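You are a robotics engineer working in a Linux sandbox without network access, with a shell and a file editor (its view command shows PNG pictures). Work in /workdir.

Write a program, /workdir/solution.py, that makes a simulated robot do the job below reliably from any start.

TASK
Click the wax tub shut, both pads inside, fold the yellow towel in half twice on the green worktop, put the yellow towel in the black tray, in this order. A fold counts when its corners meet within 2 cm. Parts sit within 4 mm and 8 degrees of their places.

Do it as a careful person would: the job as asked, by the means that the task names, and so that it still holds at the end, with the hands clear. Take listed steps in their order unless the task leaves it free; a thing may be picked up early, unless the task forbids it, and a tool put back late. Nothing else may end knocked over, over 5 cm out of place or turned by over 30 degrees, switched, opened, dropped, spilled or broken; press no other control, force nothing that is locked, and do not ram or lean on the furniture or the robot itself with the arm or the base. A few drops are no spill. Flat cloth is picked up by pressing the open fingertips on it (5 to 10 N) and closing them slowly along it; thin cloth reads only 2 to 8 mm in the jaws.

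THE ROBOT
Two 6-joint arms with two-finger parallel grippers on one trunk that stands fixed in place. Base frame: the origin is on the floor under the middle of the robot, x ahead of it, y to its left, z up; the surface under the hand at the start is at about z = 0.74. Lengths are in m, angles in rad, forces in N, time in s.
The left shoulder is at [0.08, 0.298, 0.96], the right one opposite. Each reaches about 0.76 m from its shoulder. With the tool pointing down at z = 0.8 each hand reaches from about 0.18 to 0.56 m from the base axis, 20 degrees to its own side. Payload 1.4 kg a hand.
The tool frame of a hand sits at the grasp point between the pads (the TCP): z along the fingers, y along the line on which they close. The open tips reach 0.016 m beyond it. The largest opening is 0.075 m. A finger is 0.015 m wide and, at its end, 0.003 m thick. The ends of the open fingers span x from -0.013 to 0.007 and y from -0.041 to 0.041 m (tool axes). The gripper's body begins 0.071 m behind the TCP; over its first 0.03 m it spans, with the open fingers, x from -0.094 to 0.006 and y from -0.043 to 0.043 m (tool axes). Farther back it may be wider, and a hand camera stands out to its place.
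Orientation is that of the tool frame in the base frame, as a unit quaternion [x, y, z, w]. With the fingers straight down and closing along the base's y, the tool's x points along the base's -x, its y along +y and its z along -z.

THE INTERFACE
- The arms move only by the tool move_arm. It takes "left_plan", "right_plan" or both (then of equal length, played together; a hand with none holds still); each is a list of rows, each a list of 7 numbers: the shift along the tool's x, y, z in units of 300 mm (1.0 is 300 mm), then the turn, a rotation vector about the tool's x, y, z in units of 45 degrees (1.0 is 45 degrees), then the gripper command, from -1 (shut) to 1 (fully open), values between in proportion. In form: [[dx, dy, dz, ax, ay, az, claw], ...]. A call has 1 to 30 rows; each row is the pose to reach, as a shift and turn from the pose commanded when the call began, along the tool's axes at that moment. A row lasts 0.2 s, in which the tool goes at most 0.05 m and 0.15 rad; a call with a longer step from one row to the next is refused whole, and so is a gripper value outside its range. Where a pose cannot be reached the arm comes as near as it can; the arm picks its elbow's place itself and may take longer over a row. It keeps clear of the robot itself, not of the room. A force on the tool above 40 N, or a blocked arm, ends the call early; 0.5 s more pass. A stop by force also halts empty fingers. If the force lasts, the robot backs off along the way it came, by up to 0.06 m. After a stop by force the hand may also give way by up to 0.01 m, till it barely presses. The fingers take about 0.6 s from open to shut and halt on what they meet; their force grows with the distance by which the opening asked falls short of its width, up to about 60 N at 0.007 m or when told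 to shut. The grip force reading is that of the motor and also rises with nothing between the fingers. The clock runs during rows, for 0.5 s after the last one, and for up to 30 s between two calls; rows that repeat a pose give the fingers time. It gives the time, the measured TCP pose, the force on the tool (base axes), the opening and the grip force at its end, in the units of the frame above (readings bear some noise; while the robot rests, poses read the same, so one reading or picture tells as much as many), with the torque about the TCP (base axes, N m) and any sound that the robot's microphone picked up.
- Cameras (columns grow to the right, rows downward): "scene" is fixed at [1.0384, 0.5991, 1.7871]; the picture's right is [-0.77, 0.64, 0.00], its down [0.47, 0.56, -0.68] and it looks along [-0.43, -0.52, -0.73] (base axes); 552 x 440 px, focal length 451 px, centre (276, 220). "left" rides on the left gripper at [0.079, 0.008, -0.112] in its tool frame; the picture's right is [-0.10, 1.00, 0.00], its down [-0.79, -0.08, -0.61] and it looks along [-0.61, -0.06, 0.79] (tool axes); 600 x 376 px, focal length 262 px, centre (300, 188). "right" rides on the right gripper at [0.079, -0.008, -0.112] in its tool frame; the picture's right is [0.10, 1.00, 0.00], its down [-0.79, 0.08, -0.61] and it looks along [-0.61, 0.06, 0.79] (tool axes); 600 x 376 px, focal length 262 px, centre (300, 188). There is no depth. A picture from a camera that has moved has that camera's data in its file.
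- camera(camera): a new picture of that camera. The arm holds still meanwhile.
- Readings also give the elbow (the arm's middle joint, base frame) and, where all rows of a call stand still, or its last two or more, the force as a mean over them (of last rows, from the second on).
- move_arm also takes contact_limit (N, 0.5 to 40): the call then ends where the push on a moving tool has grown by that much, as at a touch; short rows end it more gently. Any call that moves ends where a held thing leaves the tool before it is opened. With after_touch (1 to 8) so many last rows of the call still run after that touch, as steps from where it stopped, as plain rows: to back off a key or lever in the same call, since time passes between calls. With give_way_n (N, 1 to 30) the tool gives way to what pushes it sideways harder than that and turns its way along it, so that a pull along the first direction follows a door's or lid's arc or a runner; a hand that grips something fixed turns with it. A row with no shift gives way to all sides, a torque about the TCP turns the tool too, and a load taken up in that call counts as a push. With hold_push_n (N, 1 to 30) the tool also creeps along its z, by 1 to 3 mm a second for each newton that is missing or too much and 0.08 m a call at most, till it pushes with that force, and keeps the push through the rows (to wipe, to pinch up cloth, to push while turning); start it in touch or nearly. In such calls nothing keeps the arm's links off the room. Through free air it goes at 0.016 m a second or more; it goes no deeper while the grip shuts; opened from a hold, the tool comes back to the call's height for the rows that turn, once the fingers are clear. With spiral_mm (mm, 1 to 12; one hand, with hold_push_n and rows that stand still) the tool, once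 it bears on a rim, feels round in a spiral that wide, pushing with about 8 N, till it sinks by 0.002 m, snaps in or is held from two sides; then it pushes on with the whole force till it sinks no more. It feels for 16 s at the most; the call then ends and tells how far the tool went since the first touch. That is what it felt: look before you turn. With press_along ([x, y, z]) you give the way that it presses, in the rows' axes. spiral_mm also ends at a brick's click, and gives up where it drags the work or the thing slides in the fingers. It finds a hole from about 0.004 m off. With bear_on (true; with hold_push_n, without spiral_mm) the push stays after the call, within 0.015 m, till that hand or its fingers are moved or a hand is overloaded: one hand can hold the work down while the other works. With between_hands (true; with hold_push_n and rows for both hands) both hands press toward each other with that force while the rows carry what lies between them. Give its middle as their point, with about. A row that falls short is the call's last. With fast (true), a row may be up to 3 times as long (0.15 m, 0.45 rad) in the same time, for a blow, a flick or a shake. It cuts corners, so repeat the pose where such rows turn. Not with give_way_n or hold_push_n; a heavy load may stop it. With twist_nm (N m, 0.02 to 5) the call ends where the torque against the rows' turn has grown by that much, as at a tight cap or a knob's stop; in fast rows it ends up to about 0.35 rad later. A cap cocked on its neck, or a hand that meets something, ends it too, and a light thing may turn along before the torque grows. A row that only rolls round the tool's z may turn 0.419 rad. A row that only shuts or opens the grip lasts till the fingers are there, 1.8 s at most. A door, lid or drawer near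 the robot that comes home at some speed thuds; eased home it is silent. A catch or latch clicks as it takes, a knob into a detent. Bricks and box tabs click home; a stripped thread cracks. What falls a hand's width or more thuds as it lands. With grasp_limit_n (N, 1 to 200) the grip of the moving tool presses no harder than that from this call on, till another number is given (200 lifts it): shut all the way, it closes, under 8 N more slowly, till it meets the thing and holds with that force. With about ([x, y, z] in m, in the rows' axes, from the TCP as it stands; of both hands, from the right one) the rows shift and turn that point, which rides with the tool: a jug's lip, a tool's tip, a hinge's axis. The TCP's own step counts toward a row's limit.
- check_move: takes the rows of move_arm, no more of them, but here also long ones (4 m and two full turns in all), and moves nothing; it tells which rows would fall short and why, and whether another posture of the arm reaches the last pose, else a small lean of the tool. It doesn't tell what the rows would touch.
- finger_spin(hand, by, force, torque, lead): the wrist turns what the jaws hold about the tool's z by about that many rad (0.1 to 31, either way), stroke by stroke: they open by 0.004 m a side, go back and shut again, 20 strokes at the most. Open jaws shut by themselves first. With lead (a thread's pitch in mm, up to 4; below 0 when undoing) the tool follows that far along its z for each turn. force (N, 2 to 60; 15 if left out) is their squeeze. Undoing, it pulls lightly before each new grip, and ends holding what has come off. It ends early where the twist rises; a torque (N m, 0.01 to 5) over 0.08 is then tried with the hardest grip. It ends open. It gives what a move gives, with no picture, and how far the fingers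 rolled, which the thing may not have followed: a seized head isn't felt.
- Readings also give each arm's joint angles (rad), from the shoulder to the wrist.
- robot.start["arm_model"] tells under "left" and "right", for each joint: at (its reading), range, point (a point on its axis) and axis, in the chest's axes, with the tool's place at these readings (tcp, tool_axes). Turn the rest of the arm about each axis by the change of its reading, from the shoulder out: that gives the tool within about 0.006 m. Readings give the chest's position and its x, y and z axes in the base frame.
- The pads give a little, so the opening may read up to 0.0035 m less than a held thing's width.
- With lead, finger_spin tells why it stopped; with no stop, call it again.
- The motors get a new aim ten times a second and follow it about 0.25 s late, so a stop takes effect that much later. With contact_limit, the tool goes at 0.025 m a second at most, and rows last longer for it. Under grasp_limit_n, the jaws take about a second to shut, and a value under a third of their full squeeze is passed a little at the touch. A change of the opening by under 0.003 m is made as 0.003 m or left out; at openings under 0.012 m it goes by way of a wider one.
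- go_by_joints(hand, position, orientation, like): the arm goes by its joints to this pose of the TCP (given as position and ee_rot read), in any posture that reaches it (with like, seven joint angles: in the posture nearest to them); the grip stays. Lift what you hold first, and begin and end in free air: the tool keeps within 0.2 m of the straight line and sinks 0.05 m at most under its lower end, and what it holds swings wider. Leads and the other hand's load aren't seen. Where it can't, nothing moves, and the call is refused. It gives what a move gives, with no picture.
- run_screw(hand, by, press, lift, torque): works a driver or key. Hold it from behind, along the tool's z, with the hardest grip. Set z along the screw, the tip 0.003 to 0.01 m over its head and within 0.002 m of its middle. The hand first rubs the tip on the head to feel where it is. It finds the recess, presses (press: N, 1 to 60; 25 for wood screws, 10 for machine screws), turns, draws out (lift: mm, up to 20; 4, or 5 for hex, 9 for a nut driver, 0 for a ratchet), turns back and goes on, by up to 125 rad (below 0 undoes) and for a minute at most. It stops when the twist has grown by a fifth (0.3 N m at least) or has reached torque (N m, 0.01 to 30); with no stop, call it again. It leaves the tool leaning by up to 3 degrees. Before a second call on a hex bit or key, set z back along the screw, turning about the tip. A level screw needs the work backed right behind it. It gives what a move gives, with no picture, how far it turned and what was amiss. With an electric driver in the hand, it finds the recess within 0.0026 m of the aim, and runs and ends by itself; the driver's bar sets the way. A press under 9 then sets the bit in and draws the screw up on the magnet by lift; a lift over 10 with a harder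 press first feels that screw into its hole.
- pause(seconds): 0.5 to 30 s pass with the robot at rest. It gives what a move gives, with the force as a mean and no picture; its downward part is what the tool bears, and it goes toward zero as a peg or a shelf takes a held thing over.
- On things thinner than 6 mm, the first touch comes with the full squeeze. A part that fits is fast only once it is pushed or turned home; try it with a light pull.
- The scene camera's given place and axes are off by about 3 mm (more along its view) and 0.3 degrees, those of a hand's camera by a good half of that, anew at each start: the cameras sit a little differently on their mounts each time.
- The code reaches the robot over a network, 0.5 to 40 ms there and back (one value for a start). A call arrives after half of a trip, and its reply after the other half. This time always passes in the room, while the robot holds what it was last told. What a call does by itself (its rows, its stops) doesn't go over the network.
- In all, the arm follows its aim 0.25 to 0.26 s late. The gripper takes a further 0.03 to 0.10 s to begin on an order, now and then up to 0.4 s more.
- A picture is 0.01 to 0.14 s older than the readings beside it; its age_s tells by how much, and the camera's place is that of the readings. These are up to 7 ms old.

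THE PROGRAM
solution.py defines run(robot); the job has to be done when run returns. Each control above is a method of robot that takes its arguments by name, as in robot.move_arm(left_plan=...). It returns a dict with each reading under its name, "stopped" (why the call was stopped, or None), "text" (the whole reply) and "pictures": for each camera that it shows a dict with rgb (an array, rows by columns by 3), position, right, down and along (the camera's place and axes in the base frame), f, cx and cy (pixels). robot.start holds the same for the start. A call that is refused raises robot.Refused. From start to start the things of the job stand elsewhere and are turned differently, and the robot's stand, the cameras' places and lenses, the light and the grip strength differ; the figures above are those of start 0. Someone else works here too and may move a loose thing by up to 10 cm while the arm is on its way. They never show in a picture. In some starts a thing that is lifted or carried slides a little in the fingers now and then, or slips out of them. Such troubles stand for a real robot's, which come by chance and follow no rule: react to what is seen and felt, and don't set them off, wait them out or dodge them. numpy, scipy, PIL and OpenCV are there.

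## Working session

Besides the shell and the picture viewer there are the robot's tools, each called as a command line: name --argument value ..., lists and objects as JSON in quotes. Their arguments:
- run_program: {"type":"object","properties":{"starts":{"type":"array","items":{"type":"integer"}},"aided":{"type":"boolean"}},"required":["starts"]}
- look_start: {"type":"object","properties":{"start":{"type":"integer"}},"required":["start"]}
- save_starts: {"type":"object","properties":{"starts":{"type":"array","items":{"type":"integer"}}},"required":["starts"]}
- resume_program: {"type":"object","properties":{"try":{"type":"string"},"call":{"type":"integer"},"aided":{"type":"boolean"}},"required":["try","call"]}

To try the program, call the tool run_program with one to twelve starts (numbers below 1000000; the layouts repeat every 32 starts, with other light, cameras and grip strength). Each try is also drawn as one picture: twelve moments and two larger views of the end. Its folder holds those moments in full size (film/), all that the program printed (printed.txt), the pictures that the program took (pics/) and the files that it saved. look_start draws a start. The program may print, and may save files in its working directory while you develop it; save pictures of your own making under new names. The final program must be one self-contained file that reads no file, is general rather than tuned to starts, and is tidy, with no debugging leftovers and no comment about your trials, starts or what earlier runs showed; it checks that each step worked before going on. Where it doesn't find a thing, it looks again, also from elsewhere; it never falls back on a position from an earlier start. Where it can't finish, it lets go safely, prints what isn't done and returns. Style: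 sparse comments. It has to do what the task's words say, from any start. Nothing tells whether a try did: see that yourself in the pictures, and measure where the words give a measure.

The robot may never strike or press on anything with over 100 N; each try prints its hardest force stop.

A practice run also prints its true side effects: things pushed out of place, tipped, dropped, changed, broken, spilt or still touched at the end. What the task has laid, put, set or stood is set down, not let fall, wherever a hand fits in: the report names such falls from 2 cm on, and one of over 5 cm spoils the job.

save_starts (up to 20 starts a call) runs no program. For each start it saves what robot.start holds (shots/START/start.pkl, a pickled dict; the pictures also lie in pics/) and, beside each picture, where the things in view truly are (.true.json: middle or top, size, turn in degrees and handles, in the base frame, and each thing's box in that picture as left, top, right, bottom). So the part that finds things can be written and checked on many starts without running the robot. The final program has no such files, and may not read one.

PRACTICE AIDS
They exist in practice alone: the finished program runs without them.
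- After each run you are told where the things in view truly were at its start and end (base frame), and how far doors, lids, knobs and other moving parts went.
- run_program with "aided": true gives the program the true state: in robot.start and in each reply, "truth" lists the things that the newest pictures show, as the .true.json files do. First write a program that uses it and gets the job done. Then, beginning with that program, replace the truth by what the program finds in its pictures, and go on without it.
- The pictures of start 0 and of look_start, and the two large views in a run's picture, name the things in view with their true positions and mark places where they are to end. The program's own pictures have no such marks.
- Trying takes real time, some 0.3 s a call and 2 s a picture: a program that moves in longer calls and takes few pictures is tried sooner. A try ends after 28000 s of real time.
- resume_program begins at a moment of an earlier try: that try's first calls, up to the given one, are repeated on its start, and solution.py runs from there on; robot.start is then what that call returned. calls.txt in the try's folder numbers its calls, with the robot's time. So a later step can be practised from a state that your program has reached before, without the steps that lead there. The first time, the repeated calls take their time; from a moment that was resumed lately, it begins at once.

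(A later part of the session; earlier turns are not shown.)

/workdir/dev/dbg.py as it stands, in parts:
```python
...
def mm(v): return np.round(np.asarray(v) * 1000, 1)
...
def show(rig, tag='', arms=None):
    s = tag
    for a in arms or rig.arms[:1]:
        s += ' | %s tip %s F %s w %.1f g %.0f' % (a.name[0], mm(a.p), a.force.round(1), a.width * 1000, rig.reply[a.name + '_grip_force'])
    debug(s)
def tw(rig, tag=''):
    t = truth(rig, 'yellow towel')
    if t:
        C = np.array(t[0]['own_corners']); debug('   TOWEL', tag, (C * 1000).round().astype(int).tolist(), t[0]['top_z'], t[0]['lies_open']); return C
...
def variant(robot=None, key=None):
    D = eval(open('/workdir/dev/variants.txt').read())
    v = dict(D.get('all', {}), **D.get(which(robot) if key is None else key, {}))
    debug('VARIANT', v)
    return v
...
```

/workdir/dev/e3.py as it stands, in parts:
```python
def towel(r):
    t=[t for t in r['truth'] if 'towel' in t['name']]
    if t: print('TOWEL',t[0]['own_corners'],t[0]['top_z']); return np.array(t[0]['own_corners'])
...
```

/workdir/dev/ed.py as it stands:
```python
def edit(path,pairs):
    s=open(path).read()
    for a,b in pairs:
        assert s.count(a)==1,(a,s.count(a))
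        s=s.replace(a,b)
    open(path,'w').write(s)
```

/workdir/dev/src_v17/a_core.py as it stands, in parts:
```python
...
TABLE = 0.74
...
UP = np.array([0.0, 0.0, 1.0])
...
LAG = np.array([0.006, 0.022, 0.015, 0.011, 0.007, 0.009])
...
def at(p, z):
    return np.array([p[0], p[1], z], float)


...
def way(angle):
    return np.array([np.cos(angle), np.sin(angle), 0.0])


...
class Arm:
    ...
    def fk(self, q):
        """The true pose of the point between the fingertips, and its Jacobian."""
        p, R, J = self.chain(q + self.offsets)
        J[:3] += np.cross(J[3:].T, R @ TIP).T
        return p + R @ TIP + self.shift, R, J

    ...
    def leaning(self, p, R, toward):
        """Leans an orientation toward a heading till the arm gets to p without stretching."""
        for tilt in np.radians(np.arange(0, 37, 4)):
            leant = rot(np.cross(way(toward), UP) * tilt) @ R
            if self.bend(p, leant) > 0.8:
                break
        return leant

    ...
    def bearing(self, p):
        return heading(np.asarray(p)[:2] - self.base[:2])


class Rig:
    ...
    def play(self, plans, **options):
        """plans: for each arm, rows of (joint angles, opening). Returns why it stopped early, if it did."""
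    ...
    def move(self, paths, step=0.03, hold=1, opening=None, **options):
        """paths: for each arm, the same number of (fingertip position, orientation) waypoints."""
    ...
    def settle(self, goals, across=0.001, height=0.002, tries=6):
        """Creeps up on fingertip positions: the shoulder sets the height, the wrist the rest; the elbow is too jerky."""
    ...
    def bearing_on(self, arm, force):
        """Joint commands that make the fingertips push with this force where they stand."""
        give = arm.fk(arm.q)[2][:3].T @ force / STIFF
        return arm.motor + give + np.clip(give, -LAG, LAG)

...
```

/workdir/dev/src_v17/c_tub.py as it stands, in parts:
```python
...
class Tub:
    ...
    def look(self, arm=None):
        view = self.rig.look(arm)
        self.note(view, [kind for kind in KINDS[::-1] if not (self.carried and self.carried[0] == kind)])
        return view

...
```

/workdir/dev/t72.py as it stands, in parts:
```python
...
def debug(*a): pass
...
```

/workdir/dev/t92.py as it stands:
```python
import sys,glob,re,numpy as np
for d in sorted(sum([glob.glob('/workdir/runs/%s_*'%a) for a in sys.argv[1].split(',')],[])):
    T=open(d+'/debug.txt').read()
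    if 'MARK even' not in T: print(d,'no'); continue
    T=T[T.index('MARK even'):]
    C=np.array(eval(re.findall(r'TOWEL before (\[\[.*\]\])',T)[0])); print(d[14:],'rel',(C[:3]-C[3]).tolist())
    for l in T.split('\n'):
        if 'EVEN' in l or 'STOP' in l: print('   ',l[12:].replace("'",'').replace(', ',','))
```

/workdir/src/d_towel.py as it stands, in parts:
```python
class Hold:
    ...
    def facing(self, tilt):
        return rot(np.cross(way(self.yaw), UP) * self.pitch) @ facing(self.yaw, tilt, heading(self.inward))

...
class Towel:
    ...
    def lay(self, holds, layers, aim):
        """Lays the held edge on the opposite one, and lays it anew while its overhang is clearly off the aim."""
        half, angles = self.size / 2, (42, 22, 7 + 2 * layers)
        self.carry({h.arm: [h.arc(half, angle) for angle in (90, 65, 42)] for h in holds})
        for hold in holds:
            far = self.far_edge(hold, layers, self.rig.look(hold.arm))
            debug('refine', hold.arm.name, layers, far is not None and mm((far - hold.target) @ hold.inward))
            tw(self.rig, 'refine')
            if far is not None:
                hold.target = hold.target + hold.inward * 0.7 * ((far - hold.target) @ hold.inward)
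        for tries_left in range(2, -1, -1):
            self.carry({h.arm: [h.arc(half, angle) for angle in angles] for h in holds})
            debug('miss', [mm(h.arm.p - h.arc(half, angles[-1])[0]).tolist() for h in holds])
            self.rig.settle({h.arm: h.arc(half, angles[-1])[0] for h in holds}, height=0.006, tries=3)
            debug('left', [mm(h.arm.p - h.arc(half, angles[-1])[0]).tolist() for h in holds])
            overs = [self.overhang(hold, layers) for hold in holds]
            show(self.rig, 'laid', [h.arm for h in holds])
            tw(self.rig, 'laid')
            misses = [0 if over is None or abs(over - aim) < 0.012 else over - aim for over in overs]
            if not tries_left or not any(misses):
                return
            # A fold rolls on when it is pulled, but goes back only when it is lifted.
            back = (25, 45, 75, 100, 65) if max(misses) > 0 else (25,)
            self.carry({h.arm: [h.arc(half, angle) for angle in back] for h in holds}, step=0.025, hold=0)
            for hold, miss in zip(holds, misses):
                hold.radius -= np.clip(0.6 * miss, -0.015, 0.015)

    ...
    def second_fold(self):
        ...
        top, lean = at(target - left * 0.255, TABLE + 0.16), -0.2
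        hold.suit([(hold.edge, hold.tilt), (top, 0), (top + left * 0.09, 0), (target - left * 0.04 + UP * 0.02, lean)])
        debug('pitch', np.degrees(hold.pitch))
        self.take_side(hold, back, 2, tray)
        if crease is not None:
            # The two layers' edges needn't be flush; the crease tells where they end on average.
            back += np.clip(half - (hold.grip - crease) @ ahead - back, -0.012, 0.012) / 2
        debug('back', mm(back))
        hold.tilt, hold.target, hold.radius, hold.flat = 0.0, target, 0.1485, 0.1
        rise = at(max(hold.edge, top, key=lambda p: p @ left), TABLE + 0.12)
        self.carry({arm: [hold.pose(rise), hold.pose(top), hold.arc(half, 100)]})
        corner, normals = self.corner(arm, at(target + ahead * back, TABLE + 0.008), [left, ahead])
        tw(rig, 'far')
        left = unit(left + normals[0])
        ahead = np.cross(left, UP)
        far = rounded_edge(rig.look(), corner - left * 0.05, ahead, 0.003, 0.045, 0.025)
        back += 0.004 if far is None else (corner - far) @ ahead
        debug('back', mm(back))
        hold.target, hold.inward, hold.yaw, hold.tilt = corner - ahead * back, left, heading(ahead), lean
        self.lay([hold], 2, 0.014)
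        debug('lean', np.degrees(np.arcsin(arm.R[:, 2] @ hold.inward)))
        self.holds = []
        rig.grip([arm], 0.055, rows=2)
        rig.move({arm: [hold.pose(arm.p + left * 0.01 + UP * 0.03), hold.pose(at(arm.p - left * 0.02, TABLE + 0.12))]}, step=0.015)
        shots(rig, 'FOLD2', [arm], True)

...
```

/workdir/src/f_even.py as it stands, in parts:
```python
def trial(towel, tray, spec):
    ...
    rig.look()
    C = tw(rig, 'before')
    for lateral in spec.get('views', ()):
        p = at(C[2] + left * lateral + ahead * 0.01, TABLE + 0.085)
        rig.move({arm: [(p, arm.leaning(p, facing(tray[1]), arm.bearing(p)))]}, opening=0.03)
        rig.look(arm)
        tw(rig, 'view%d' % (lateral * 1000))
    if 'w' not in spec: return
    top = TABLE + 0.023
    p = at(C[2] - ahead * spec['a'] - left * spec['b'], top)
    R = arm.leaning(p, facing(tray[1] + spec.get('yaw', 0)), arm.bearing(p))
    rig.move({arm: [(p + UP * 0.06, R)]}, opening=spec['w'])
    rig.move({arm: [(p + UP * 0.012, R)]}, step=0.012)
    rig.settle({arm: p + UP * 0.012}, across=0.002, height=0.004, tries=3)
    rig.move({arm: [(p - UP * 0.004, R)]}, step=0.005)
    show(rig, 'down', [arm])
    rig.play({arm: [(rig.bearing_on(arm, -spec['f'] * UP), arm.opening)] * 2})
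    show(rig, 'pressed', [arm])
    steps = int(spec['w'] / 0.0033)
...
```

```bash
cd /workdir && python3 - <<'E'
exec(open('dev/ed.py').read())
edit('src/d_towel.py',[
("        hold.tilt, hold.target, hold.radius, hold.flat = 0.0, target, 0.1485, 0.1\n",
 "        # The farther inside the edge the jaws have met, the more cloth reaches beyond them.\n"
 "        beyond = np.clip((hold.grip - hold.edge) @ left, 0.019, 0.033)\n"
 "        debug('beyond', mm(beyond))\n"
 "        hold.tilt, hold.target, hold.radius, hold.flat = 0.0, target, 0.175 - beyond, 0.1\n"),
("hold.radius -= np.clip(0.6 * miss, -0.015, 0.015)","hold.radius -= np.clip(0.8 * (miss - 0.006 * np.sign(miss)), -0.015, 0.015)"),
("self.lay([hold], 2, 0.014)","self.lay([hold], 2, 0.016)"),
("back += 0.004 if far is None else (corner - far) @ ahead","back += 0.005 if far is None else 0.001 + (corner - far) @ ahead"),
])
s=open('src/f_even.py').read()
s=s.replace("    top = TABLE + 0.023\n","    top = TABLE + 0.023\n    if 's' in spec: return square(towel, tray, spec, C)\n")
s='''

def square(towel, tray, spec, C):
    rig, arm = towel.rig, towel.rig.right
    ahead, left = way(tray[1]), way(tray[1] + np.pi / 2)
    top = TABLE + 0.02
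    p = at(C[2] - ahead * spec['a'] + left * (spec['o'] - spec['w'] / 2), top)
    R = arm.leaning(p, facing(tray[1], spec.get('tilt', 0), tray[1] - np.pi / 2), arm.bearing(p))
    rig.move({arm: [(p + UP * 0.06, R)]}, opening=spec['w'])
    rig.move({arm: [(p + UP * 0.016, R)]}, step=0.012)
    rig.settle({arm: p + UP * 0.016}, across=0.0015, height=0.004, tries=4)
    rig.move({arm: [(p - UP * 0.004, R)]}, step=0.005)
    rig.play({arm: [(rig.bearing_on(arm, -spec['f'] * UP), arm.opening)] * 2})
    show(rig, 'pressed', [arm])
    rig.look(arm); tw(rig, 'pressed')
    q = arm.p
    steps = max(int(spec['s'] / 0.0033), 1)
    dq = np.linalg.pinv(arm.fk(arm.q)[2]) @ np.r_[left * spec['shift'], 0, 0, 0]
    dq = dq + np.sign(dq) * (np.abs(dq) > 0.003) * LAG * 0.7
    rig.play({arm: [(arm.sent + dq * t, spec['w'] - spec['s'] * t) for t in np.r_[np.arange(1, steps + 1) / steps, 1]]}, grasp_limit_n=200)
    show(rig, 'shut', [arm])
    went, width = arm.p - q, arm.width
    rig.look(arm); tw(rig, 'shut')
    rig.move({arm: [(at(arm.p, TABLE + 0.085), R)]}, step=0.012)
    rig.look(arm); rig.look()
    N = tw(rig, 'after')
    debug('EVEN', {k: v for k, v in spec.items() if k != 'views'}, 'width', mm(width), 'z', mm(q[2] - TABLE), 'off', mm(q - p)[:2].round().astype(int).tolist(), 'went', mm(went).round().astype(int).tolist(), 'D', mm(N - C)[3, :2].round().astype(int).tolist(), 'dy', mm((N - N[3]) - (C - C[3]))[:3, 1].round().astype(int).tolist(), 'rel', mm(N - N[3])[:3].round().astype(int).tolist())
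'''+s
open('src/f_even.py','w').write(s)
V=(0.05,)
S1=dict(a=0.025,w=0.04,o=0.007,f=5,s=0.012,shift=0.006,views=V)
S2=dict(a=0.03,w=0.06,o=0.007,f=7,s=0.018,shift=0.009,views=V)
S3=dict(a=0.025,w=0.04,o=0.007,f=5,s=0.012,shift=0,views=V)
S4=dict(a=0.025,w=0.034,o=0.007,f=8,s=0.018,shift=0,views=V)
S5=dict(a=0.04,b=0.025,w=0.034,f=7,lift=0.03,pull=0.008,yaw=-1.57,views=V)
S6=dict(a=0.03,w=0.07,o=0.022,f=5,s=0.03,shift=0,tilt=0.15,views=V)
sets=[[S1,S2,S5],[S2,S3,S6],[S3,S4,S5],[S4,S1,S6],[S5,S2,S4],[S6,S5,S1]]
open('/workdir/dev/variants.txt','w').write(repr({i:dict(trials=sets[i%6]) for i in range(32)}))
E
./mk.sh src/c_tub.py src/d_towel.py src/e_survey.py src/f_even.py
```

```text
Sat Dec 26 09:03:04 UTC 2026
```

run_program --starts '[714,715,717,718,719,720,722,723,724,725,728,733]' --aided true

```text
start 714: the program ran to its end; ended at 212 s after 203 calls; force stops 0; side effects: none; picture: runs/189_start714/film.png
truly, at the start (base frame, m): wax tub middle [0.26, 0.135, 0.772], turned 89.0 degrees; wax pad middle [0.366, 0.168, 0.748], turned 50.0 degrees; wax pad middle [0.507, 0.201, 0.748], turned -69.0 degrees; tub lid middle [0.209, 0.361, 0.747], turned -91.0 degrees; yellow towel middle [0.499, -0.065, 0.744], its own corners [[0.315, 0.097, 0.744], [0.327, -0.246, 0.743], [0.684, -0.236, 0.745], [0.669, 0.119, 0.744]], 98% lying open; green worktop top [0.502, -0.1, 0.74], turned -90.0 degrees; black tray top [0.36, -0.45, 0.744], turned -90.0 degrees; black tray middle [0.36, -0.45, 0.76], turned -90.0 degrees
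truly, at the end (base frame, m): wax tub middle [0.26, 0.135, 0.772], turned 89.0 degrees; wax pad middle [0.366, 0.168, 0.748], turned 50.0 degrees; wax pad middle [0.507, 0.201, 0.748], turned -69.0 degrees; tub lid middle [0.209, 0.361, 0.747], turned -91.0 degrees; yellow towel middle [0.365, -0.443, 0.756], its own corners [[0.436, -0.361, 0.754], [0.396, -0.344, 0.75], [0.445, -0.35, 0.755], [0.433, -0.358, 0.748]], 27% lying open; green worktop top [0.502, -0.1, 0.74], turned -90.0 degrees; black tray top [0.36, -0.45, 0.744], turned -90.0 degrees; black tray middle [0.36, -0.45, 0.76], turned -90.0 degrees

start 715: the program ran to its end; ended at 208 s after 187 calls; force stops 0; side effects: none; picture: runs/189_start715/film.png
truly, at the start (base frame, m): wax tub middle [0.314, 0.168, 0.772], turned -32.0 degrees; wax pad middle [0.527, 0.285, 0.748], turned -125.0 degrees; wax pad middle [0.435, 0.248, 0.748], turned 85.0 degrees; tub lid middle [0.469, 0.447, 0.747], turned 31.0 degrees; yellow towel middle [0.502, -0.023, 0.744], its own corners [[0.306, 0.124, 0.744], [0.345, -0.217, 0.743], [0.7, -0.179, 0.745], [0.656, 0.174, 0.744]], 98% lying open; green worktop top [0.552, -0.05, 0.74], turned -90.0 degrees; black tray top [0.41, -0.4, 0.744], turned -90.0 degrees; black tray middle [0.41, -0.4, 0.76], turned -90.0 degrees
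truly, at the end (base frame, m): wax tub middle [0.314, 0.168, 0.772], turned -32.0 degrees; wax pad middle [0.527, 0.285, 0.748], turned -125.0 degrees; wax pad middle [0.435, 0.248, 0.748], turned 85.0 degrees; tub lid middle [0.469, 0.447, 0.747], turned 31.0 degrees; yellow towel middle [0.413, -0.393, 0.756], its own corners [[0.48, -0.295, 0.752], [0.477, -0.286, 0.755], [0.486, -0.297, 0.765], [0.48, -0.297, 0.747]], 26% lying open; green worktop top [0.552, -0.05, 0.74], turned -90.0 degrees; black tray top [0.41, -0.4, 0.744], turned -90.0 degrees; black tray middle [0.41, -0.4, 0.76], turned -90.0 degrees

start 717: the program ran to its end; ended at 208 s after 189 calls; force stops 0; side effects: none; picture: runs/189_start717/film.png
truly, at the start (base frame, m): wax tub middle [0.321, 0.298, 0.772], turned 103.0 degrees; wax pad middle [0.533, 0.477, 0.748], turned 91.0 degrees; wax pad middle [0.515, 0.34, 0.748], turned 45.0 degrees; tub lid middle [0.343, 0.492, 0.747], turned -7.0 degrees; yellow towel middle [0.552, 0.073, 0.744], its own corners [[0.38, 0.248, 0.744], [0.368, -0.095, 0.743], [0.725, -0.111, 0.745], [0.734, 0.245, 0.744]], 98% lying open; green worktop top [0.602, 0.05, 0.74], turned -90.0 degrees; black tray top [0.46, -0.3, 0.744], turned -90.0 degrees; black tray middle [0.46, -0.3, 0.76], turned -90.0 degrees
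truly, at the end (base frame, m): wax tub middle [0.321, 0.298, 0.772], turned 103.0 degrees; wax pad middle [0.533, 0.477, 0.748], turned 91.0 degrees; wax pad middle [0.515, 0.34, 0.748], turned 45.0 degrees; tub lid middle [0.343, 0.492, 0.747], turned -7.0 degrees; yellow towel middle [0.458, -0.292, 0.756], its own corners [[0.527, -0.202, 0.752], [0.534, -0.187, 0.748], [0.537, -0.197, 0.762], [0.524, -0.202, 0.747]], 27% lying open; green worktop top [0.602, 0.05, 0.74], turned -90.0 degrees; black tray top [0.46, -0.3, 0.744], turned -90.0 degrees; black tray middle [0.46, -0.3, 0.76], turned -90.0 degrees

start 718: the program ran to its end; ended at 211 s after 191 calls; force stops 0; side effects: none; picture: runs/189_start718/film.png
truly, at the start (base frame, m): wax tub middle [0.494, 0.207, 0.772], turned 133.0 degrees; wax pad middle [0.29, 0.193, 0.748], turned 155.0 degrees; wax pad middle [0.461, 0.355, 0.748], turned -132.0 degrees; tub lid middle [0.321, 0.313, 0.747], turned 43.0 degrees; yellow towel middle [0.458, -0.081, 0.744], its own corners [[0.256, 0.058, 0.744], [0.31, -0.281, 0.743], [0.663, -0.228, 0.745], [0.604, 0.123, 0.744]], 98% lying open; green worktop top [0.552, -0.1, 0.74], turned -90.0 degrees; black tray top [0.41, -0.45, 0.744], turned -90.0 degrees; red tray middle [0.31, 0.81, 0.753], turned -90.0 degrees
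truly, at the end (base frame, m): wax tub middle [0.494, 0.207, 0.772], turned 133.0 degrees; wax pad middle [0.29, 0.193, 0.748], turned 155.0 degrees; wax pad middle [0.461, 0.355, 0.748], turned -132.0 degrees; tub lid middle [0.321, 0.313, 0.747], turned 43.0 degrees; yellow towel middle [0.412, -0.445, 0.756], its own corners [[0.482, -0.353, 0.752], [0.484, -0.34, 0.75], [0.487, -0.35, 0.765], [0.482, -0.354, 0.747]], 26% lying open; green worktop top [0.552, -0.1, 0.74], turned -90.0 degrees; black tray top [0.41, -0.45, 0.744], turned -90.0 degrees; black tray middle [0.41, -0.45, 0.76], turned -90.0 degrees

start 719: the program ran to its end; ended at 227 s after 197 calls; force stops 0; side effects: none; picture: runs/189_start719/film.png
truly, at the start (base frame, m): wax tub middle [0.274, 0.189, 0.772], turned -72.0 degrees; wax pad middle [0.563, 0.268, 0.748], turned 122.0 degrees; wax pad middle [0.241, 0.109, 0.748], turned -9.0 degrees; tub lid middle [0.316, 0.079, 0.747], turned -176.0 degrees; yellow towel middle [0.492, -0.143, 0.744], its own corners [[0.287, -0.008, 0.744], [0.347, -0.346, 0.743], [0.699, -0.286, 0.745], [0.634, 0.064, 0.744]], 98% lying open; green worktop top [0.502, -0.15, 0.74], turned -90.0 degrees; black tray top [0.36, -0.5, 0.744], turned -90.0 degrees; red tray middle [0.26, 0.76, 0.753], turned -90.0 degrees; black tray middle [0.36, -0.5, 0.76], turned -90.0 degrees
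truly, at the end (base frame, m): wax tub middle [0.274, 0.189, 0.772], turned -72.0 degrees; wax pad middle [0.563, 0.268, 0.748], turned 122.0 degrees; wax pad middle [0.241, 0.109, 0.748], turned -9.0 degrees; tub lid middle [0.316, 0.079, 0.747], turned -176.0 degrees; yellow towel middle [0.363, -0.489, 0.757], its own corners [[0.431, -0.397, 0.752], [0.434, -0.383, 0.749], [0.436, -0.391, 0.762], [0.433, -0.4, 0.747]], 27% lying open; green worktop top [0.502, -0.15, 0.74], turned -90.0 degrees; black tray top [0.36, -0.499, 0.744], turned -90.0 degrees; black tray middle [0.36, -0.499, 0.76], turned -90.0 degrees; red tray middle [0.26, 0.76, 0.753], turned -90.0 degrees

start 720: the program ran to its end; ended at 210 s after 181 calls; force stops 0; side effects: none; picture: runs/189_start720/film.png
truly, at the start (base frame, m): wax tub middle [0.318, 0.327, 0.772], turned 90.0 degrees; wax pad middle [0.619, 0.377, 0.748], turned 49.0 degrees; wax pad middle [0.52, 0.328, 0.748], turned 89.0 degrees; tub lid middle [0.348, 0.503, 0.747], turned -145.0 degrees; yellow towel middle [0.446, 0.048, 0.744], its own corners [[0.258, 0.206, 0.744], [0.278, -0.137, 0.743], [0.635, -0.119, 0.745], [0.611, 0.236, 0.744]], 97% lying open; green worktop top [0.552, 0.0, 0.74], turned -90.0 degrees; black tray top [0.41, -0.35, 0.744], turned -90.0 degrees; black tray middle [0.41, -0.35, 0.76], turned -90.0 degrees
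truly, at the end (base frame, m): wax tub middle [0.318, 0.327, 0.772], turned 90.0 degrees; wax pad middle [0.619, 0.377, 0.748], turned 49.0 degrees; wax pad middle [0.52, 0.328, 0.748], turned 89.0 degrees; tub lid middle [0.348, 0.503, 0.747], turned -145.0 degrees; yellow towel middle [0.412, -0.35, 0.757], its own corners [[0.484, -0.26, 0.752], [0.481, -0.248, 0.749], [0.493, -0.256, 0.767], [0.482, -0.259, 0.747]], 26% lying open; green worktop top [0.552, 0.0, 0.74], turned -90.0 degrees; black tray top [0.41, -0.35, 0.744], turned -90.0 degrees; black tray middle [0.41, -0.35, 0.76], turned -90.0 degrees

start 722: the program ran to its end; ended at 224 s after 201 calls; force stops 0; side effects: none; picture: runs/189_start722/film.png
truly, at the start (base frame, m): wax tub middle [0.49, 0.23, 0.772], turned 114.0 degrees; wax pad middle [0.279, 0.173, 0.748], turned 61.0 degrees; wax pad middle [0.478, 0.42, 0.748], turned 56.0 degrees; tub lid middle [0.282, 0.287, 0.747], turned -72.0 degrees; yellow towel middle [0.465, -0.098, 0.744], its own corners [[0.271, 0.052, 0.744], [0.305, -0.29, 0.743], [0.661, -0.257, 0.745], [0.622, 0.097, 0.744]], 98% lying open; green worktop top [0.552, -0.1, 0.74], turned -90.0 degrees; black tray top [0.41, -0.45, 0.744], turned -90.0 degrees
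truly, at the end (base frame, m): wax tub middle [0.49, 0.23, 0.772], turned 114.0 degrees; wax pad middle [0.279, 0.173, 0.748], turned 61.0 degrees; wax pad middle [0.478, 0.42, 0.748], turned 56.0 degrees; tub lid middle [0.282, 0.287, 0.747], turned -72.0 degrees; yellow towel middle [0.415, -0.442, 0.757], its own corners [[0.485, -0.344, 0.752], [0.479, -0.336, 0.753], [0.461, -0.344, 0.763], [0.486, -0.347, 0.747]], 26% lying open; green worktop top [0.552, -0.1, 0.74], turned -90.0 degrees; black tray top [0.41, -0.45, 0.744], turned -90.0 degrees; black tray middle [0.41, -0.45, 0.76], turned -90.0 degrees

start 723: the program ran to its end; ended at 227 s after 200 calls; force stops 0; side effects: none; picture: runs/189_start723/film.png
truly, at the start (base frame, m): wax tub middle [0.488, 0.405, 0.772], turned 141.0 degrees; wax pad middle [0.659, 0.239, 0.748], turned 0.0 degrees; wax pad middle [0.575, 0.167, 0.748], turned 83.0 degrees; tub lid middle [0.394, 0.114, 0.747], turned 21.0 degrees; yellow towel middle [0.594, -0.083, 0.744], its own corners [[0.394, 0.059, 0.744], [0.442, -0.281, 0.743], [0.796, -0.234, 0.745], [0.744, 0.118, 0.744]], 98% lying open; green worktop top [0.652, -0.1, 0.74], turned -90.0 degrees; black tray top [0.51, -0.45, 0.744], turned -90.0 degrees; red tray middle [0.41, 0.81, 0.753], turned -90.0 degrees
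truly, at the end (base frame, m): wax tub middle [0.488, 0.405, 0.772], turned 141.0 degrees; wax pad middle [0.659, 0.239, 0.748], turned 0.0 degrees; wax pad middle [0.575, 0.167, 0.748], turned 83.0 degrees; tub lid middle [0.394, 0.114, 0.747], turned 21.0 degrees; yellow towel middle [0.513, -0.438, 0.757], its own corners [[0.58, -0.342, 0.752], [0.577, -0.33, 0.752], [0.584, -0.341, 0.764], [0.585, -0.344, 0.747]], 26% lying open; green worktop top [0.652, -0.1, 0.74], turned -90.0 degrees; black tray top [0.51, -0.449, 0.744], turned -90.0 degrees; black tray middle [0.51, -0.449, 0.76], turned -90.0 degrees

start 724: the program ran to its end; ended at 200 s after 188 calls; force stops 0; side effects: none; picture: runs/189_start724/film.png
truly, at the start (base frame, m): wax tub middle [0.353, 0.288, 0.772], turned -43.0 degrees; wax pad middle [0.306, 0.179, 0.748], turned -144.0 degrees; wax pad middle [0.528, 0.341, 0.748], turned 2.0 degrees; tub lid middle [0.339, 0.379, 0.747], turned -93.0 degrees; yellow towel middle [0.458, -0.028, 0.744], its own corners [[0.264, 0.123, 0.744], [0.298, -0.219, 0.743], [0.653, -0.187, 0.745], [0.616, 0.166, 0.744]], 97% lying open; green worktop top [0.552, -0.05, 0.74], turned -90.0 degrees; black tray top [0.41, -0.4, 0.744], turned -90.0 degrees; black tray middle [0.41, -0.4, 0.76], turned -90.0 degrees
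truly, at the end (base frame, m): wax tub middle [0.353, 0.288, 0.772], turned -43.0 degrees; wax pad middle [0.306, 0.179, 0.748], turned -144.0 degrees; wax pad middle [0.528, 0.341, 0.748], turned 2.0 degrees; tub lid middle [0.339, 0.379, 0.747], turned -93.0 degrees; yellow towel middle [0.413, -0.401, 0.757], its own corners [[0.486, -0.313, 0.752], [0.488, -0.301, 0.751], [0.489, -0.308, 0.764], [0.483, -0.312, 0.747]], 26% lying open; green worktop top [0.552, -0.05, 0.74], turned -90.0 degrees; black tray top [0.41, -0.4, 0.744], turned -90.0 degrees; black tray middle [0.41, -0.4, 0.76], turned -90.0 degrees

start 725: the program ran to its end; ended at 216 s after 192 calls; force stops 0; side effects: none; picture: runs/189_start725/film.png
truly, at the start (base frame, m): wax tub middle [0.29, 0.226, 0.772], turned -106.0 degrees; wax pad middle [0.328, 0.371, 0.748], turned -167.0 degrees; wax pad middle [0.63, 0.326, 0.748], turned -173.0 degrees; tub lid middle [0.398, 0.267, 0.747], turned -28.0 degrees; yellow towel middle [0.456, -0.043, 0.744], its own corners [[0.255, 0.098, 0.744], [0.305, -0.241, 0.743], [0.659, -0.193, 0.745], [0.605, 0.159, 0.744]], 98% lying open; green worktop top [0.552, -0.05, 0.74], turned -90.0 degrees; black tray top [0.41, -0.4, 0.744], turned -90.0 degrees
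truly, at the end (base frame, m): wax tub middle [0.29, 0.226, 0.772], turned -106.0 degrees; wax pad middle [0.328, 0.371, 0.748], turned -167.0 degrees; wax pad middle [0.63, 0.326, 0.748], turned -173.0 degrees; tub lid middle [0.398, 0.267, 0.747], turned -28.0 degrees; yellow towel middle [0.411, -0.387, 0.757], its own corners [[0.482, -0.288, 0.752], [0.476, -0.282, 0.755], [0.458, -0.293, 0.764], [0.483, -0.29, 0.747]], 25% lying open; green worktop top [0.552, -0.05, 0.74], turned -90.0 degrees; black tray top [0.41, -0.4, 0.744], turned -90.0 degrees; black tray middle [0.41, -0.4, 0.76], turned -90.0 degrees

start 728: the program ran to its end; ended at 221 s after 196 calls; force stops 0; side effects: none; picture: runs/189_start728/film.png
truly, at the start (base frame, m): wax tub middle [0.499, 0.211, 0.772], turned -107.0 degrees; wax pad middle [0.4, 0.306, 0.748], turned -57.0 degrees; wax pad middle [0.279, 0.285, 0.748], turned 52.0 degrees; tub lid middle [0.35, 0.464, 0.747], turned 10.0 degrees; yellow towel middle [0.448, -0.032, 0.744], its own corners [[0.251, 0.113, 0.744], [0.293, -0.227, 0.743], [0.647, -0.186, 0.745], [0.601, 0.167, 0.744]], 98% lying open; green worktop top [0.552, -0.05, 0.74], turned -90.0 degrees; black tray top [0.41, -0.4, 0.744], turned -90.0 degrees
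truly, at the end (base frame, m): wax tub middle [0.499, 0.211, 0.772], turned -107.0 degrees; wax pad middle [0.4, 0.306, 0.748], turned -57.0 degrees; wax pad middle [0.279, 0.285, 0.748], turned 52.0 degrees; tub lid middle [0.35, 0.464, 0.747], turned 10.0 degrees; yellow towel middle [0.408, -0.405, 0.757], its own corners [[0.486, -0.322, 0.753], [0.483, -0.303, 0.747], [0.466, -0.312, 0.764], [0.484, -0.319, 0.748]], 26% lying open; green worktop top [0.552, -0.05, 0.74], turned -90.0 degrees; black tray top [0.41, -0.4, 0.744], turned -90.0 degrees; black tray middle [0.41, -0.4, 0.76], turned -90.0 degrees

start 733: the program ran to its end; ended at 243 s after 208 calls; force stops 0; side effects: none; picture: runs/189_start733/film.png
truly, at the start (base frame, m): wax tub middle [0.272, 0.275, 0.772], turned 92.0 degrees; wax pad middle [0.361, 0.343, 0.748], turned -69.0 degrees; wax pad middle [0.405, 0.44, 0.748], turned 161.0 degrees; tub lid middle [0.303, 0.457, 0.747], turned -2.0 degrees; yellow towel middle [0.467, 0.083, 0.744], its own corners [[0.27, 0.229, 0.744], [0.311, -0.111, 0.743], [0.666, -0.072, 0.745], [0.621, 0.281, 0.744]], 98% lying open; green worktop top [0.502, 0.05, 0.74], turned -90.0 degrees; black tray top [0.36, -0.3, 0.744], turned -90.0 degrees; black tray middle [0.36, -0.3, 0.76], turned -90.0 degrees
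truly, at the end (base frame, m): wax tub middle [0.272, 0.275, 0.772], turned 92.0 degrees; wax pad middle [0.361, 0.343, 0.748], turned -69.0 degrees; wax pad middle [0.405, 0.44, 0.748], turned 161.0 degrees; tub lid middle [0.303, 0.457, 0.747], turned -2.0 degrees; yellow towel middle [0.365, -0.298, 0.756], its own corners [[0.435, -0.2, 0.752], [0.434, -0.193, 0.756], [0.439, -0.208, 0.767], [0.433, -0.202, 0.747]], 26% lying open; green worktop top [0.502, 0.05, 0.74], turned -90.0 degrees; black tray top [0.36, -0.3, 0.744], turned -90.0 degrees; black tray middle [0.36, -0.3, 0.76], turned -90.0 degrees
```

```bash
cd /workdir && python3 dev/t92.py 189 | cut -c1-250; python3 dev/t60.py 189 | head -2; grep -h "beyond\|overhang right.*radius 1[345]" runs/189_*/debug.txt | awk '{printf "%s ", $0; if(NR%3==0) print ""}' | tr -s ' ' | cut -c1-200
```

```text
189_start714 rel [[4, -1, 5], [-5, 17, 0], [0, 6, 16]]
    {a: 0.04,b: 0.025,w: 0.034,f: 7,lift: 0.03,pull: 0.008,yaw: -1.57} width 7.4 z 14.4 went [0,7,36] moved [[1,2,1],[-26,3,4],[3,4,4],[1,2,0]] rel [[4,-1,6],[-32,18,4],[2,8,20]]
    {a: 0.03,w: 0.06,o: 0.007,f: 7,s: 0.018,shift: 0.009} width 42.0 z 15.8 off [-2,0] went [-1,-2,-2] D [-3,7] dy [0,-3,-4] rel [[2,-1,6],[-38,15,1],[12,4,6]]
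    {a: 0.025,w: 0.034,o: 0.007,f: 8,s: 0.018,shift: 0} width 15.4 z 14.2 off [-4,0] went [0,-1,0] D [-5,5] dy [-2,-1,4] rel [[3,-3,6],[-37,14,2],[12,8,7]]
189_start715 rel [[2, 2, 5], [-3, 10, 9], [3, -3, 17]]
    {a: 0.03,w: 0.07,o: 0.022,f: 5,s: 0.03,shift: 0,tilt: 0.15} width 39.0 z 12.4 off [-4,1] went [-1,-5,0] D [-4,9] dy [-1,0,0] rel [[1,1,5],[-2,10,7],[4,-3,18]]
    {a: 0.04,b: 0.025,w: 0.034,f: 7,lift: 0.03,pull: 0.008,yaw: -1.57} width 4.2 z 16.3 went [-4,8,34] moved [[1,1,0],[1,1,1],[-23,5,-1],[1,1,0]] rel [[1,1,5],[-2,10,8],[-20,1,17]]
    {a: 0.025,w: 0.04,o: 0.007,f: 5,s: 0.012,shift: 0.006} width 27.5 z 17.4 off [-2,0] went [-1,0,-1] D [-4,6] dy [1,1,-1] rel [[0,2,5],[-3,11,8],[6,0,18]]
189_start717 rel [[4, 0, 5], [8, 14, 8], [11, 0, 16]]
    {a: 0.03,w: 0.06,o: 0.007,f: 7,s: 0.018,shift: 0.009} width 41.4 z 9.1 off [-2,0] went [-2,-4,-1] D [-3,3] dy [0,-1,1] rel [[3,0,5],[9,13,4],[12,1,16]]
    {a: 0.025,w: 0.04,o: 0.007,f: 5,s: 0.012,shift: 0} width 27.6 z 10.0 off [-4,0] went [0,-2,0] D [-2,2] dy [0,0,2] rel [[3,0,5],[9,13,2],[11,3,17]]
    {a: 0.03,w: 0.07,o: 0.022,f: 5,s: 0.03,shift: 0,tilt: 0.15} width 39.3 z 8.0 off [-6,0] went [-2,-2,-1] D [-7,11] dy [0,2,2] rel [[3,0,5],[10,15,1],[13,5,15]]
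189_start718 rel [[-1, 1, 5], [1, 15, 5], [6, 2, 16]]
    {a: 0.025,w: 0.04,o: 0.007,f: 5,s: 0.012,shift: 0} width 27.2 z 17.6 off [-2,0] went [-1,-2,-1] D [-3,4] dy [0,-2,1] rel [[0,1,5],[2,13,2],[7,3,18]]
    stopped in row 4 (right hand): the held thing left the tool; the commanded pose is now the measured one
    {a: 0.025,w: 0.034,o: 0.007,f: 8,s: 0.018,shift: 0} width 16.5 z 16.0 off [-2,0] went [-1,-2,0] D [-2,5] dy [0,0,-9] rel [[-1,1,6],[1,13,3],[4,-6,40]]
    stopped in row 5 (right hand): the held thing left the tool; the commanded pose is now the measured one
    {a: 0.04,b: 0.025,w: 0.034,f: 7,lift: 0.03,pull: 0.008,yaw: -1.57} width 16.3 z 17.5 went [-1,8,33] moved [[0,2,-1],[0,3,0],[0,12,-22],[-1,2,0]] rel [[0,1,5],[2,14,3],[5,4,18]]
189_start719 rel [[-1, 3, 5], [-1, 15, 6], [3, 6, 16]]
    stopped in row 5 (right hand): the held thing left the tool; the commanded pose is now the measured one
    {a: 0.025,w: 0.034,o: 0.007,f: 8,s: 0.018,shift: 0} width 15.3 z 14.2 off [-3,1] went [-1,-3,0] D [-2,1] dy [0,1,-1] rel [[-1,3,5],[0,16,5],[1,5,16]]
    {a: 0.025,w: 0.04,o: 0.007,f: 5,s: 0.012,shift: 0.006} width 26.8 z 15.5 off [-3,1] went [-1,0,-2] D [-3,7] dy [0,-1,2] rel [[-1,3,5],[-1,15,3],[2,7,17]]
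    {a: 0.03,w: 0.07,o: 0.022,f: 5,s: 0.03,shift: 0,tilt: 0.15} width 39.3 z 15.0 off [-2,-2] went [-2,0,-3] D [-6,13] dy [0,2,2] rel [[-2,3,5],[1,17,2],[3,9,15]]
189_start720 rel [[2, 0, 5], [-1, 15, 8], [4, 2, 16]]
    {a: 0.04,b: 0.025,w: 0.034,f: 7,lift: 0.03,pull: 0.008,yaw: -1.57} width 5.1 z 13.3 went [-3,8,38] moved [[1,0,0],[2,1,1],[5,-1,-1],[1,1,0]] rel [[2,-1,5],[0,15,9],[8,0,15]]
    {a: 0.03,w: 0.06,o: 0.007,f: 7,s: 0.018,shift: 0.009} width 40.5 z 13.1 off [-3,0] went [-1,-4,-1] D [-2,4] dy [0,-2,1] rel [[1,-1,5],[-1,13,3],[10,1,17]]
    {a: 0.025,w: 0.034,o: 0.007,f: 8,s: 0.018,shift: 0} width 15.0 z 12.9 off [-3,0] went [-2,-3,0] D [-3,3] dy [0,-2,2] rel [[2,-1,5],[-1,11,2],[11,3,20]]
189_start722 rel [[-1, 4, 5], [-8, 12, 8], [-4, -1, 17]]
    {a: 0.025,w: 0.04,o: 0.007,f: 5,s: 0.012,shift: 0.006} width 27.8 z 17.3 off [-3,0] went [-1,0,-1] D [-4,6] dy [0,-2,0] rel [[-1,4,6],[-8,10,6],[-2,-1,19]]
    {a: 0.03,w: 0.06,o: 0.007,f: 7,s: 0.018,shift: 0.009} width 42.1 z 16.0 off [-4,1] went [-1,-3,-1] D [-3,7] dy [-1,0,-1] rel [[-1,3,5],[-7,10,5],[-3,-2,19]]
    {a: 0.04,b: 0.025,w: 0.034,f: 7,lift: 0.03,pull: 0.008,yaw: -1.57} width 4.0 z 17.6 went [-1,8,34] moved [[2,1,0],[2,2,1],[-20,6,-3],[2,1,0]] rel [[-1,3,5],[-7,11,6],[-25,3,16]]
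189_start723 rel [[-6, 4, 4], [-9, 15, 7], [-2, 1, 15]]
    {a: 0.03,w: 0.06,o: 0.007,f: 7,s: 0.018,shift: 0.009} width 40.8 z 15.8 off [-2,1] went [-1,-4,-2] D [-3,6] dy [-2,-2,-1] rel [[-6,2,5],[-9,13,6],[-1,0,17]]
    {a: 0.025,w: 0.04,o: 0.007,f: 5,s: 0.012,shift: 0} width 27.3 z 17.2 off [-3,0] went [0,-2,0] D [-1,2] dy [-1,-1,1] rel [[-6,1,5],[-9,12,5],[0,1,18]]
    {a: 0.03,w: 0.07,o: 0.022,f: 5,s: 0.03,shift: 0,tilt: 0.15} width 38.7 z 18.6 off [-1,-4] went [-3,-2,-5] D [-6,13] dy [1,2,2] rel [[-5,2,5],[-8,14,5],[-1,3,17]]
189_start724 rel [[2, -1, 5], [3, 13, 8], [7, 2, 17]]
    {a: 0.025,w: 0.04,o: 0.007,f: 5,s: 0.012,shift: 0} width 27.2 z 13.8 off [-2,0] went [0,-1,0] D [-3,4] dy [0,-1,0] rel [[3,-1,5],[3,12,4],[8,2,18]]
    stopped in row 4 (right hand): the held thing left the tool; the commanded pose is now the measured one
    {a: 0.025,w: 0.034,o: 0.007,f: 8,s: 0.018,shift: 0} width 16.7 z 12.1 off [-3,1] went [-1,-3,0] D [-2,4] dy [0,-1,-10] rel [[2,-1,5],[2,11,6],[5,-8,42]]
    {a: 0.04,b: 0.025,w: 0.034,f: 7,lift: 0.03,pull: 0.008,yaw: -1.57} width 4.1 z 13.8 went [-1,8,36] moved [[2,1,0],[4,1,-2],[2,13,-25],[1,1,0]] rel [[3,-1,5],[5,11,4],[6,4,17]]
189_start725 rel [[1, 3, 5], [-8, 10, 9], [-3, -4, 17]]
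    {a: 0.025,w: 0.04,o: 0.007,f: 5,s: 0.012,shift: 0.006} width 27.4 z 13.8 off [-3,0] went [0,-1,0] D [-3,5] dy [-1,-1,1] rel [[0,2,5],[-8,9,7],[-2,-3,18]]
    {a: 0.03,w: 0.06,o: 0.007,f: 7,s: 0.018,shift: 0.009} width 41.5 z 12.3 off [-4,0] went [-1,-3,-1] D [-3,6] dy [1,-1,0] rel [[-1,3,5],[-8,8,7],[-3,-3,19]]
    {a: 0.04,b: 0.025,w: 0.034,f: 7,lift: 0.03,pull: 0.008,yaw: -1.57} width 4.3 z 14.2 went [-5,6,36] moved [[0,1,0],[1,2,1],[-22,2,-2],[0,2,0]] rel [[-1,2,5],[-7,8,8],[-25,-3,17]]
189_start728 rel [[2, -3, 5], [-3, 17, 1], [3, 3, 15]]
    {a: 0.025,w: 0.04,o: 0.007,f: 5,s: 0.012,shift: 0.006} width 27.3 z 15.2 off [-3,0] went [-1,-2,0] D [-3,5] dy [-1,-2,1] rel [[3,-4,5],[-1,15,-1],[5,4,15]]
    {a: 0.03,w: 0.06,o: 0.007,f: 7,s: 0.018,shift: 0.009} width 41.8 z 14.5 off [-4,0] went [-2,-3,-2] D [-3,4] dy [2,2,1] rel [[2,-2,5],[-1,17,-1],[6,5,15]]
    {a: 0.04,b: 0.025,w: 0.034,f: 7,lift: 0.03,pull: 0.008,yaw: -1.57} width 4.1 z 15.4 went [-2,7,35] moved [[1,0,0],[1,0,0],[-23,3,1],[1,1,0]] rel [[2,-3,5],[-1,16,-1],[-18,7,16]]
189_start733 rel [[0, 1, 5], [-1, 8, 11], [3, -7, 18]]
    {a: 0.03,w: 0.07,o: 0.022,f: 5,s: 0.03,shift: 0,tilt: 0.15} width 40.0 z 11.3 off [-4,0] went [-1,-2,0] D [-5,9] dy [3,3,3] rel [[-1,4,5],[-1,11,10],[4,-4,19]]
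    stopped in row 4 (right hand): the held thing left the tool; the commanded pose is now the measured one
    {a: 0.04,b: 0.025,w: 0.034,f: 7,lift: 0.03,pull: 0.008,yaw: -1.57} width 20.2 z 15.2 went [-3,8,36] moved [[0,1,0],[0,0,0],[-2,1,-1],[-1,1,0]] rel [[0,4,5],[0,10,10],[3,-4,18]]
    {a: 0.025,w: 0.04,o: 0.007,f: 5,s: 0.012,shift: 0.006} width 27.7 z 14.8 off [-4,-1] went [-1,-2,-2] D [-4,5] dy [-2,-1,-2] rel [[2,2,5],[1,9,9],[6,-6,20]]
12
Ax1 -0.6(3.0) Ay1 0.2(2.4) Az1 9.6(2.6) Bx1 0.8(2.8) By1 11.8(1.9) Bz1 12.6(1.7) Ax2 0.5(2.8) Ay2 0.1(2.6) Az2 5.2(0.6) Bx2 -1.8(4.5) By2 10.0(2.6) Bz2 7.1(3.6) Cx2 -3.1(2.8) Cy2 1.0(3.3) Cz2 17.8(1.5) Ax 0.7(2.6) Ay 1.1(2.1) Az 4.9(0.3) Bx -2.2(4.7) By 13.4(2.8) Bz 6.7(3.1) Cx 2.6(4.2) Cy 0.6(3.7) Cz 16.3(0.8) gy2 9.0(2.3) gy 12.8(1.6) gx2 1.3(2.7) gx -4.8(1.1)
 59.5 overhang right [8, 'h'] radius 149.0 88.1 beyond 19.0 101.7 overhang right [25, 'h'] radius 156.0 
 55.8 overhang right [1, 'h'] radius 149.0 89.8 beyond 19.0 101.8 overhang right [15, 'h'] radius 156.0 
 58.6 overhang right [2, 'h'] radius 149.0 89.3 beyond 19.0 102.3 overhang right [27, 'h'] radius 156.0 
 54.6 overhang right [0, 'h'] radius 149.0 91.5 beyond 19.0 106.3 overhang right [20, 'h'] radius 156.0 
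 69.0 overhang right [-4, 'h'] radius 149.0 98.3 beyond 19.0 112.2 overhang right [14, 'h'] radius 156.0 
 53.5 overhang right [3, 'h'] radius 149.0 87.3 beyond 19.0 100.0 overhang right [15, 'h'] radius 156.0 
 67.7 overhang right [7, 'h'] radius 149.0 99.7 beyond 19.0 113.7 overhang right [34, 'h'] radius 156.0 
 122.7 overhang right [15, 'h'] radius 146.5 56.8 overhang right [5, 'h'] radius 149.0 101.4 beyond 19.0 
 115.6 overhang right [30, 'h'] radius 156.0 124.9 overhang right [12, 'h'] radius 149.4 57.5 overhang right [-1, 'h'] radius 149.0 
 86.5 beyond 19.0 98.9 overhang right [13, 'h'] radius 156.0 60.3 overhang right [10, 'h'] radius 149.0 
 88.7 beyond 19.0 102.9 overhang right [37, 'h'] radius 156.0 114.0 overhang right [18, 'h'] radius 144.0 
 62.2 overhang right [-4, 'h'] radius 149.0 96.8 beyond 19.0 110.9 overhang right [33, 'h'] radius 156.0 
 118.2 overhang right [18, 'h'] radius 146.9 63.0 overhang right [-3, 'h'] radius 149.0 97.0 beyond 19.0 
 109.3 overhang right [21, 'h'] radius 156.0 
```

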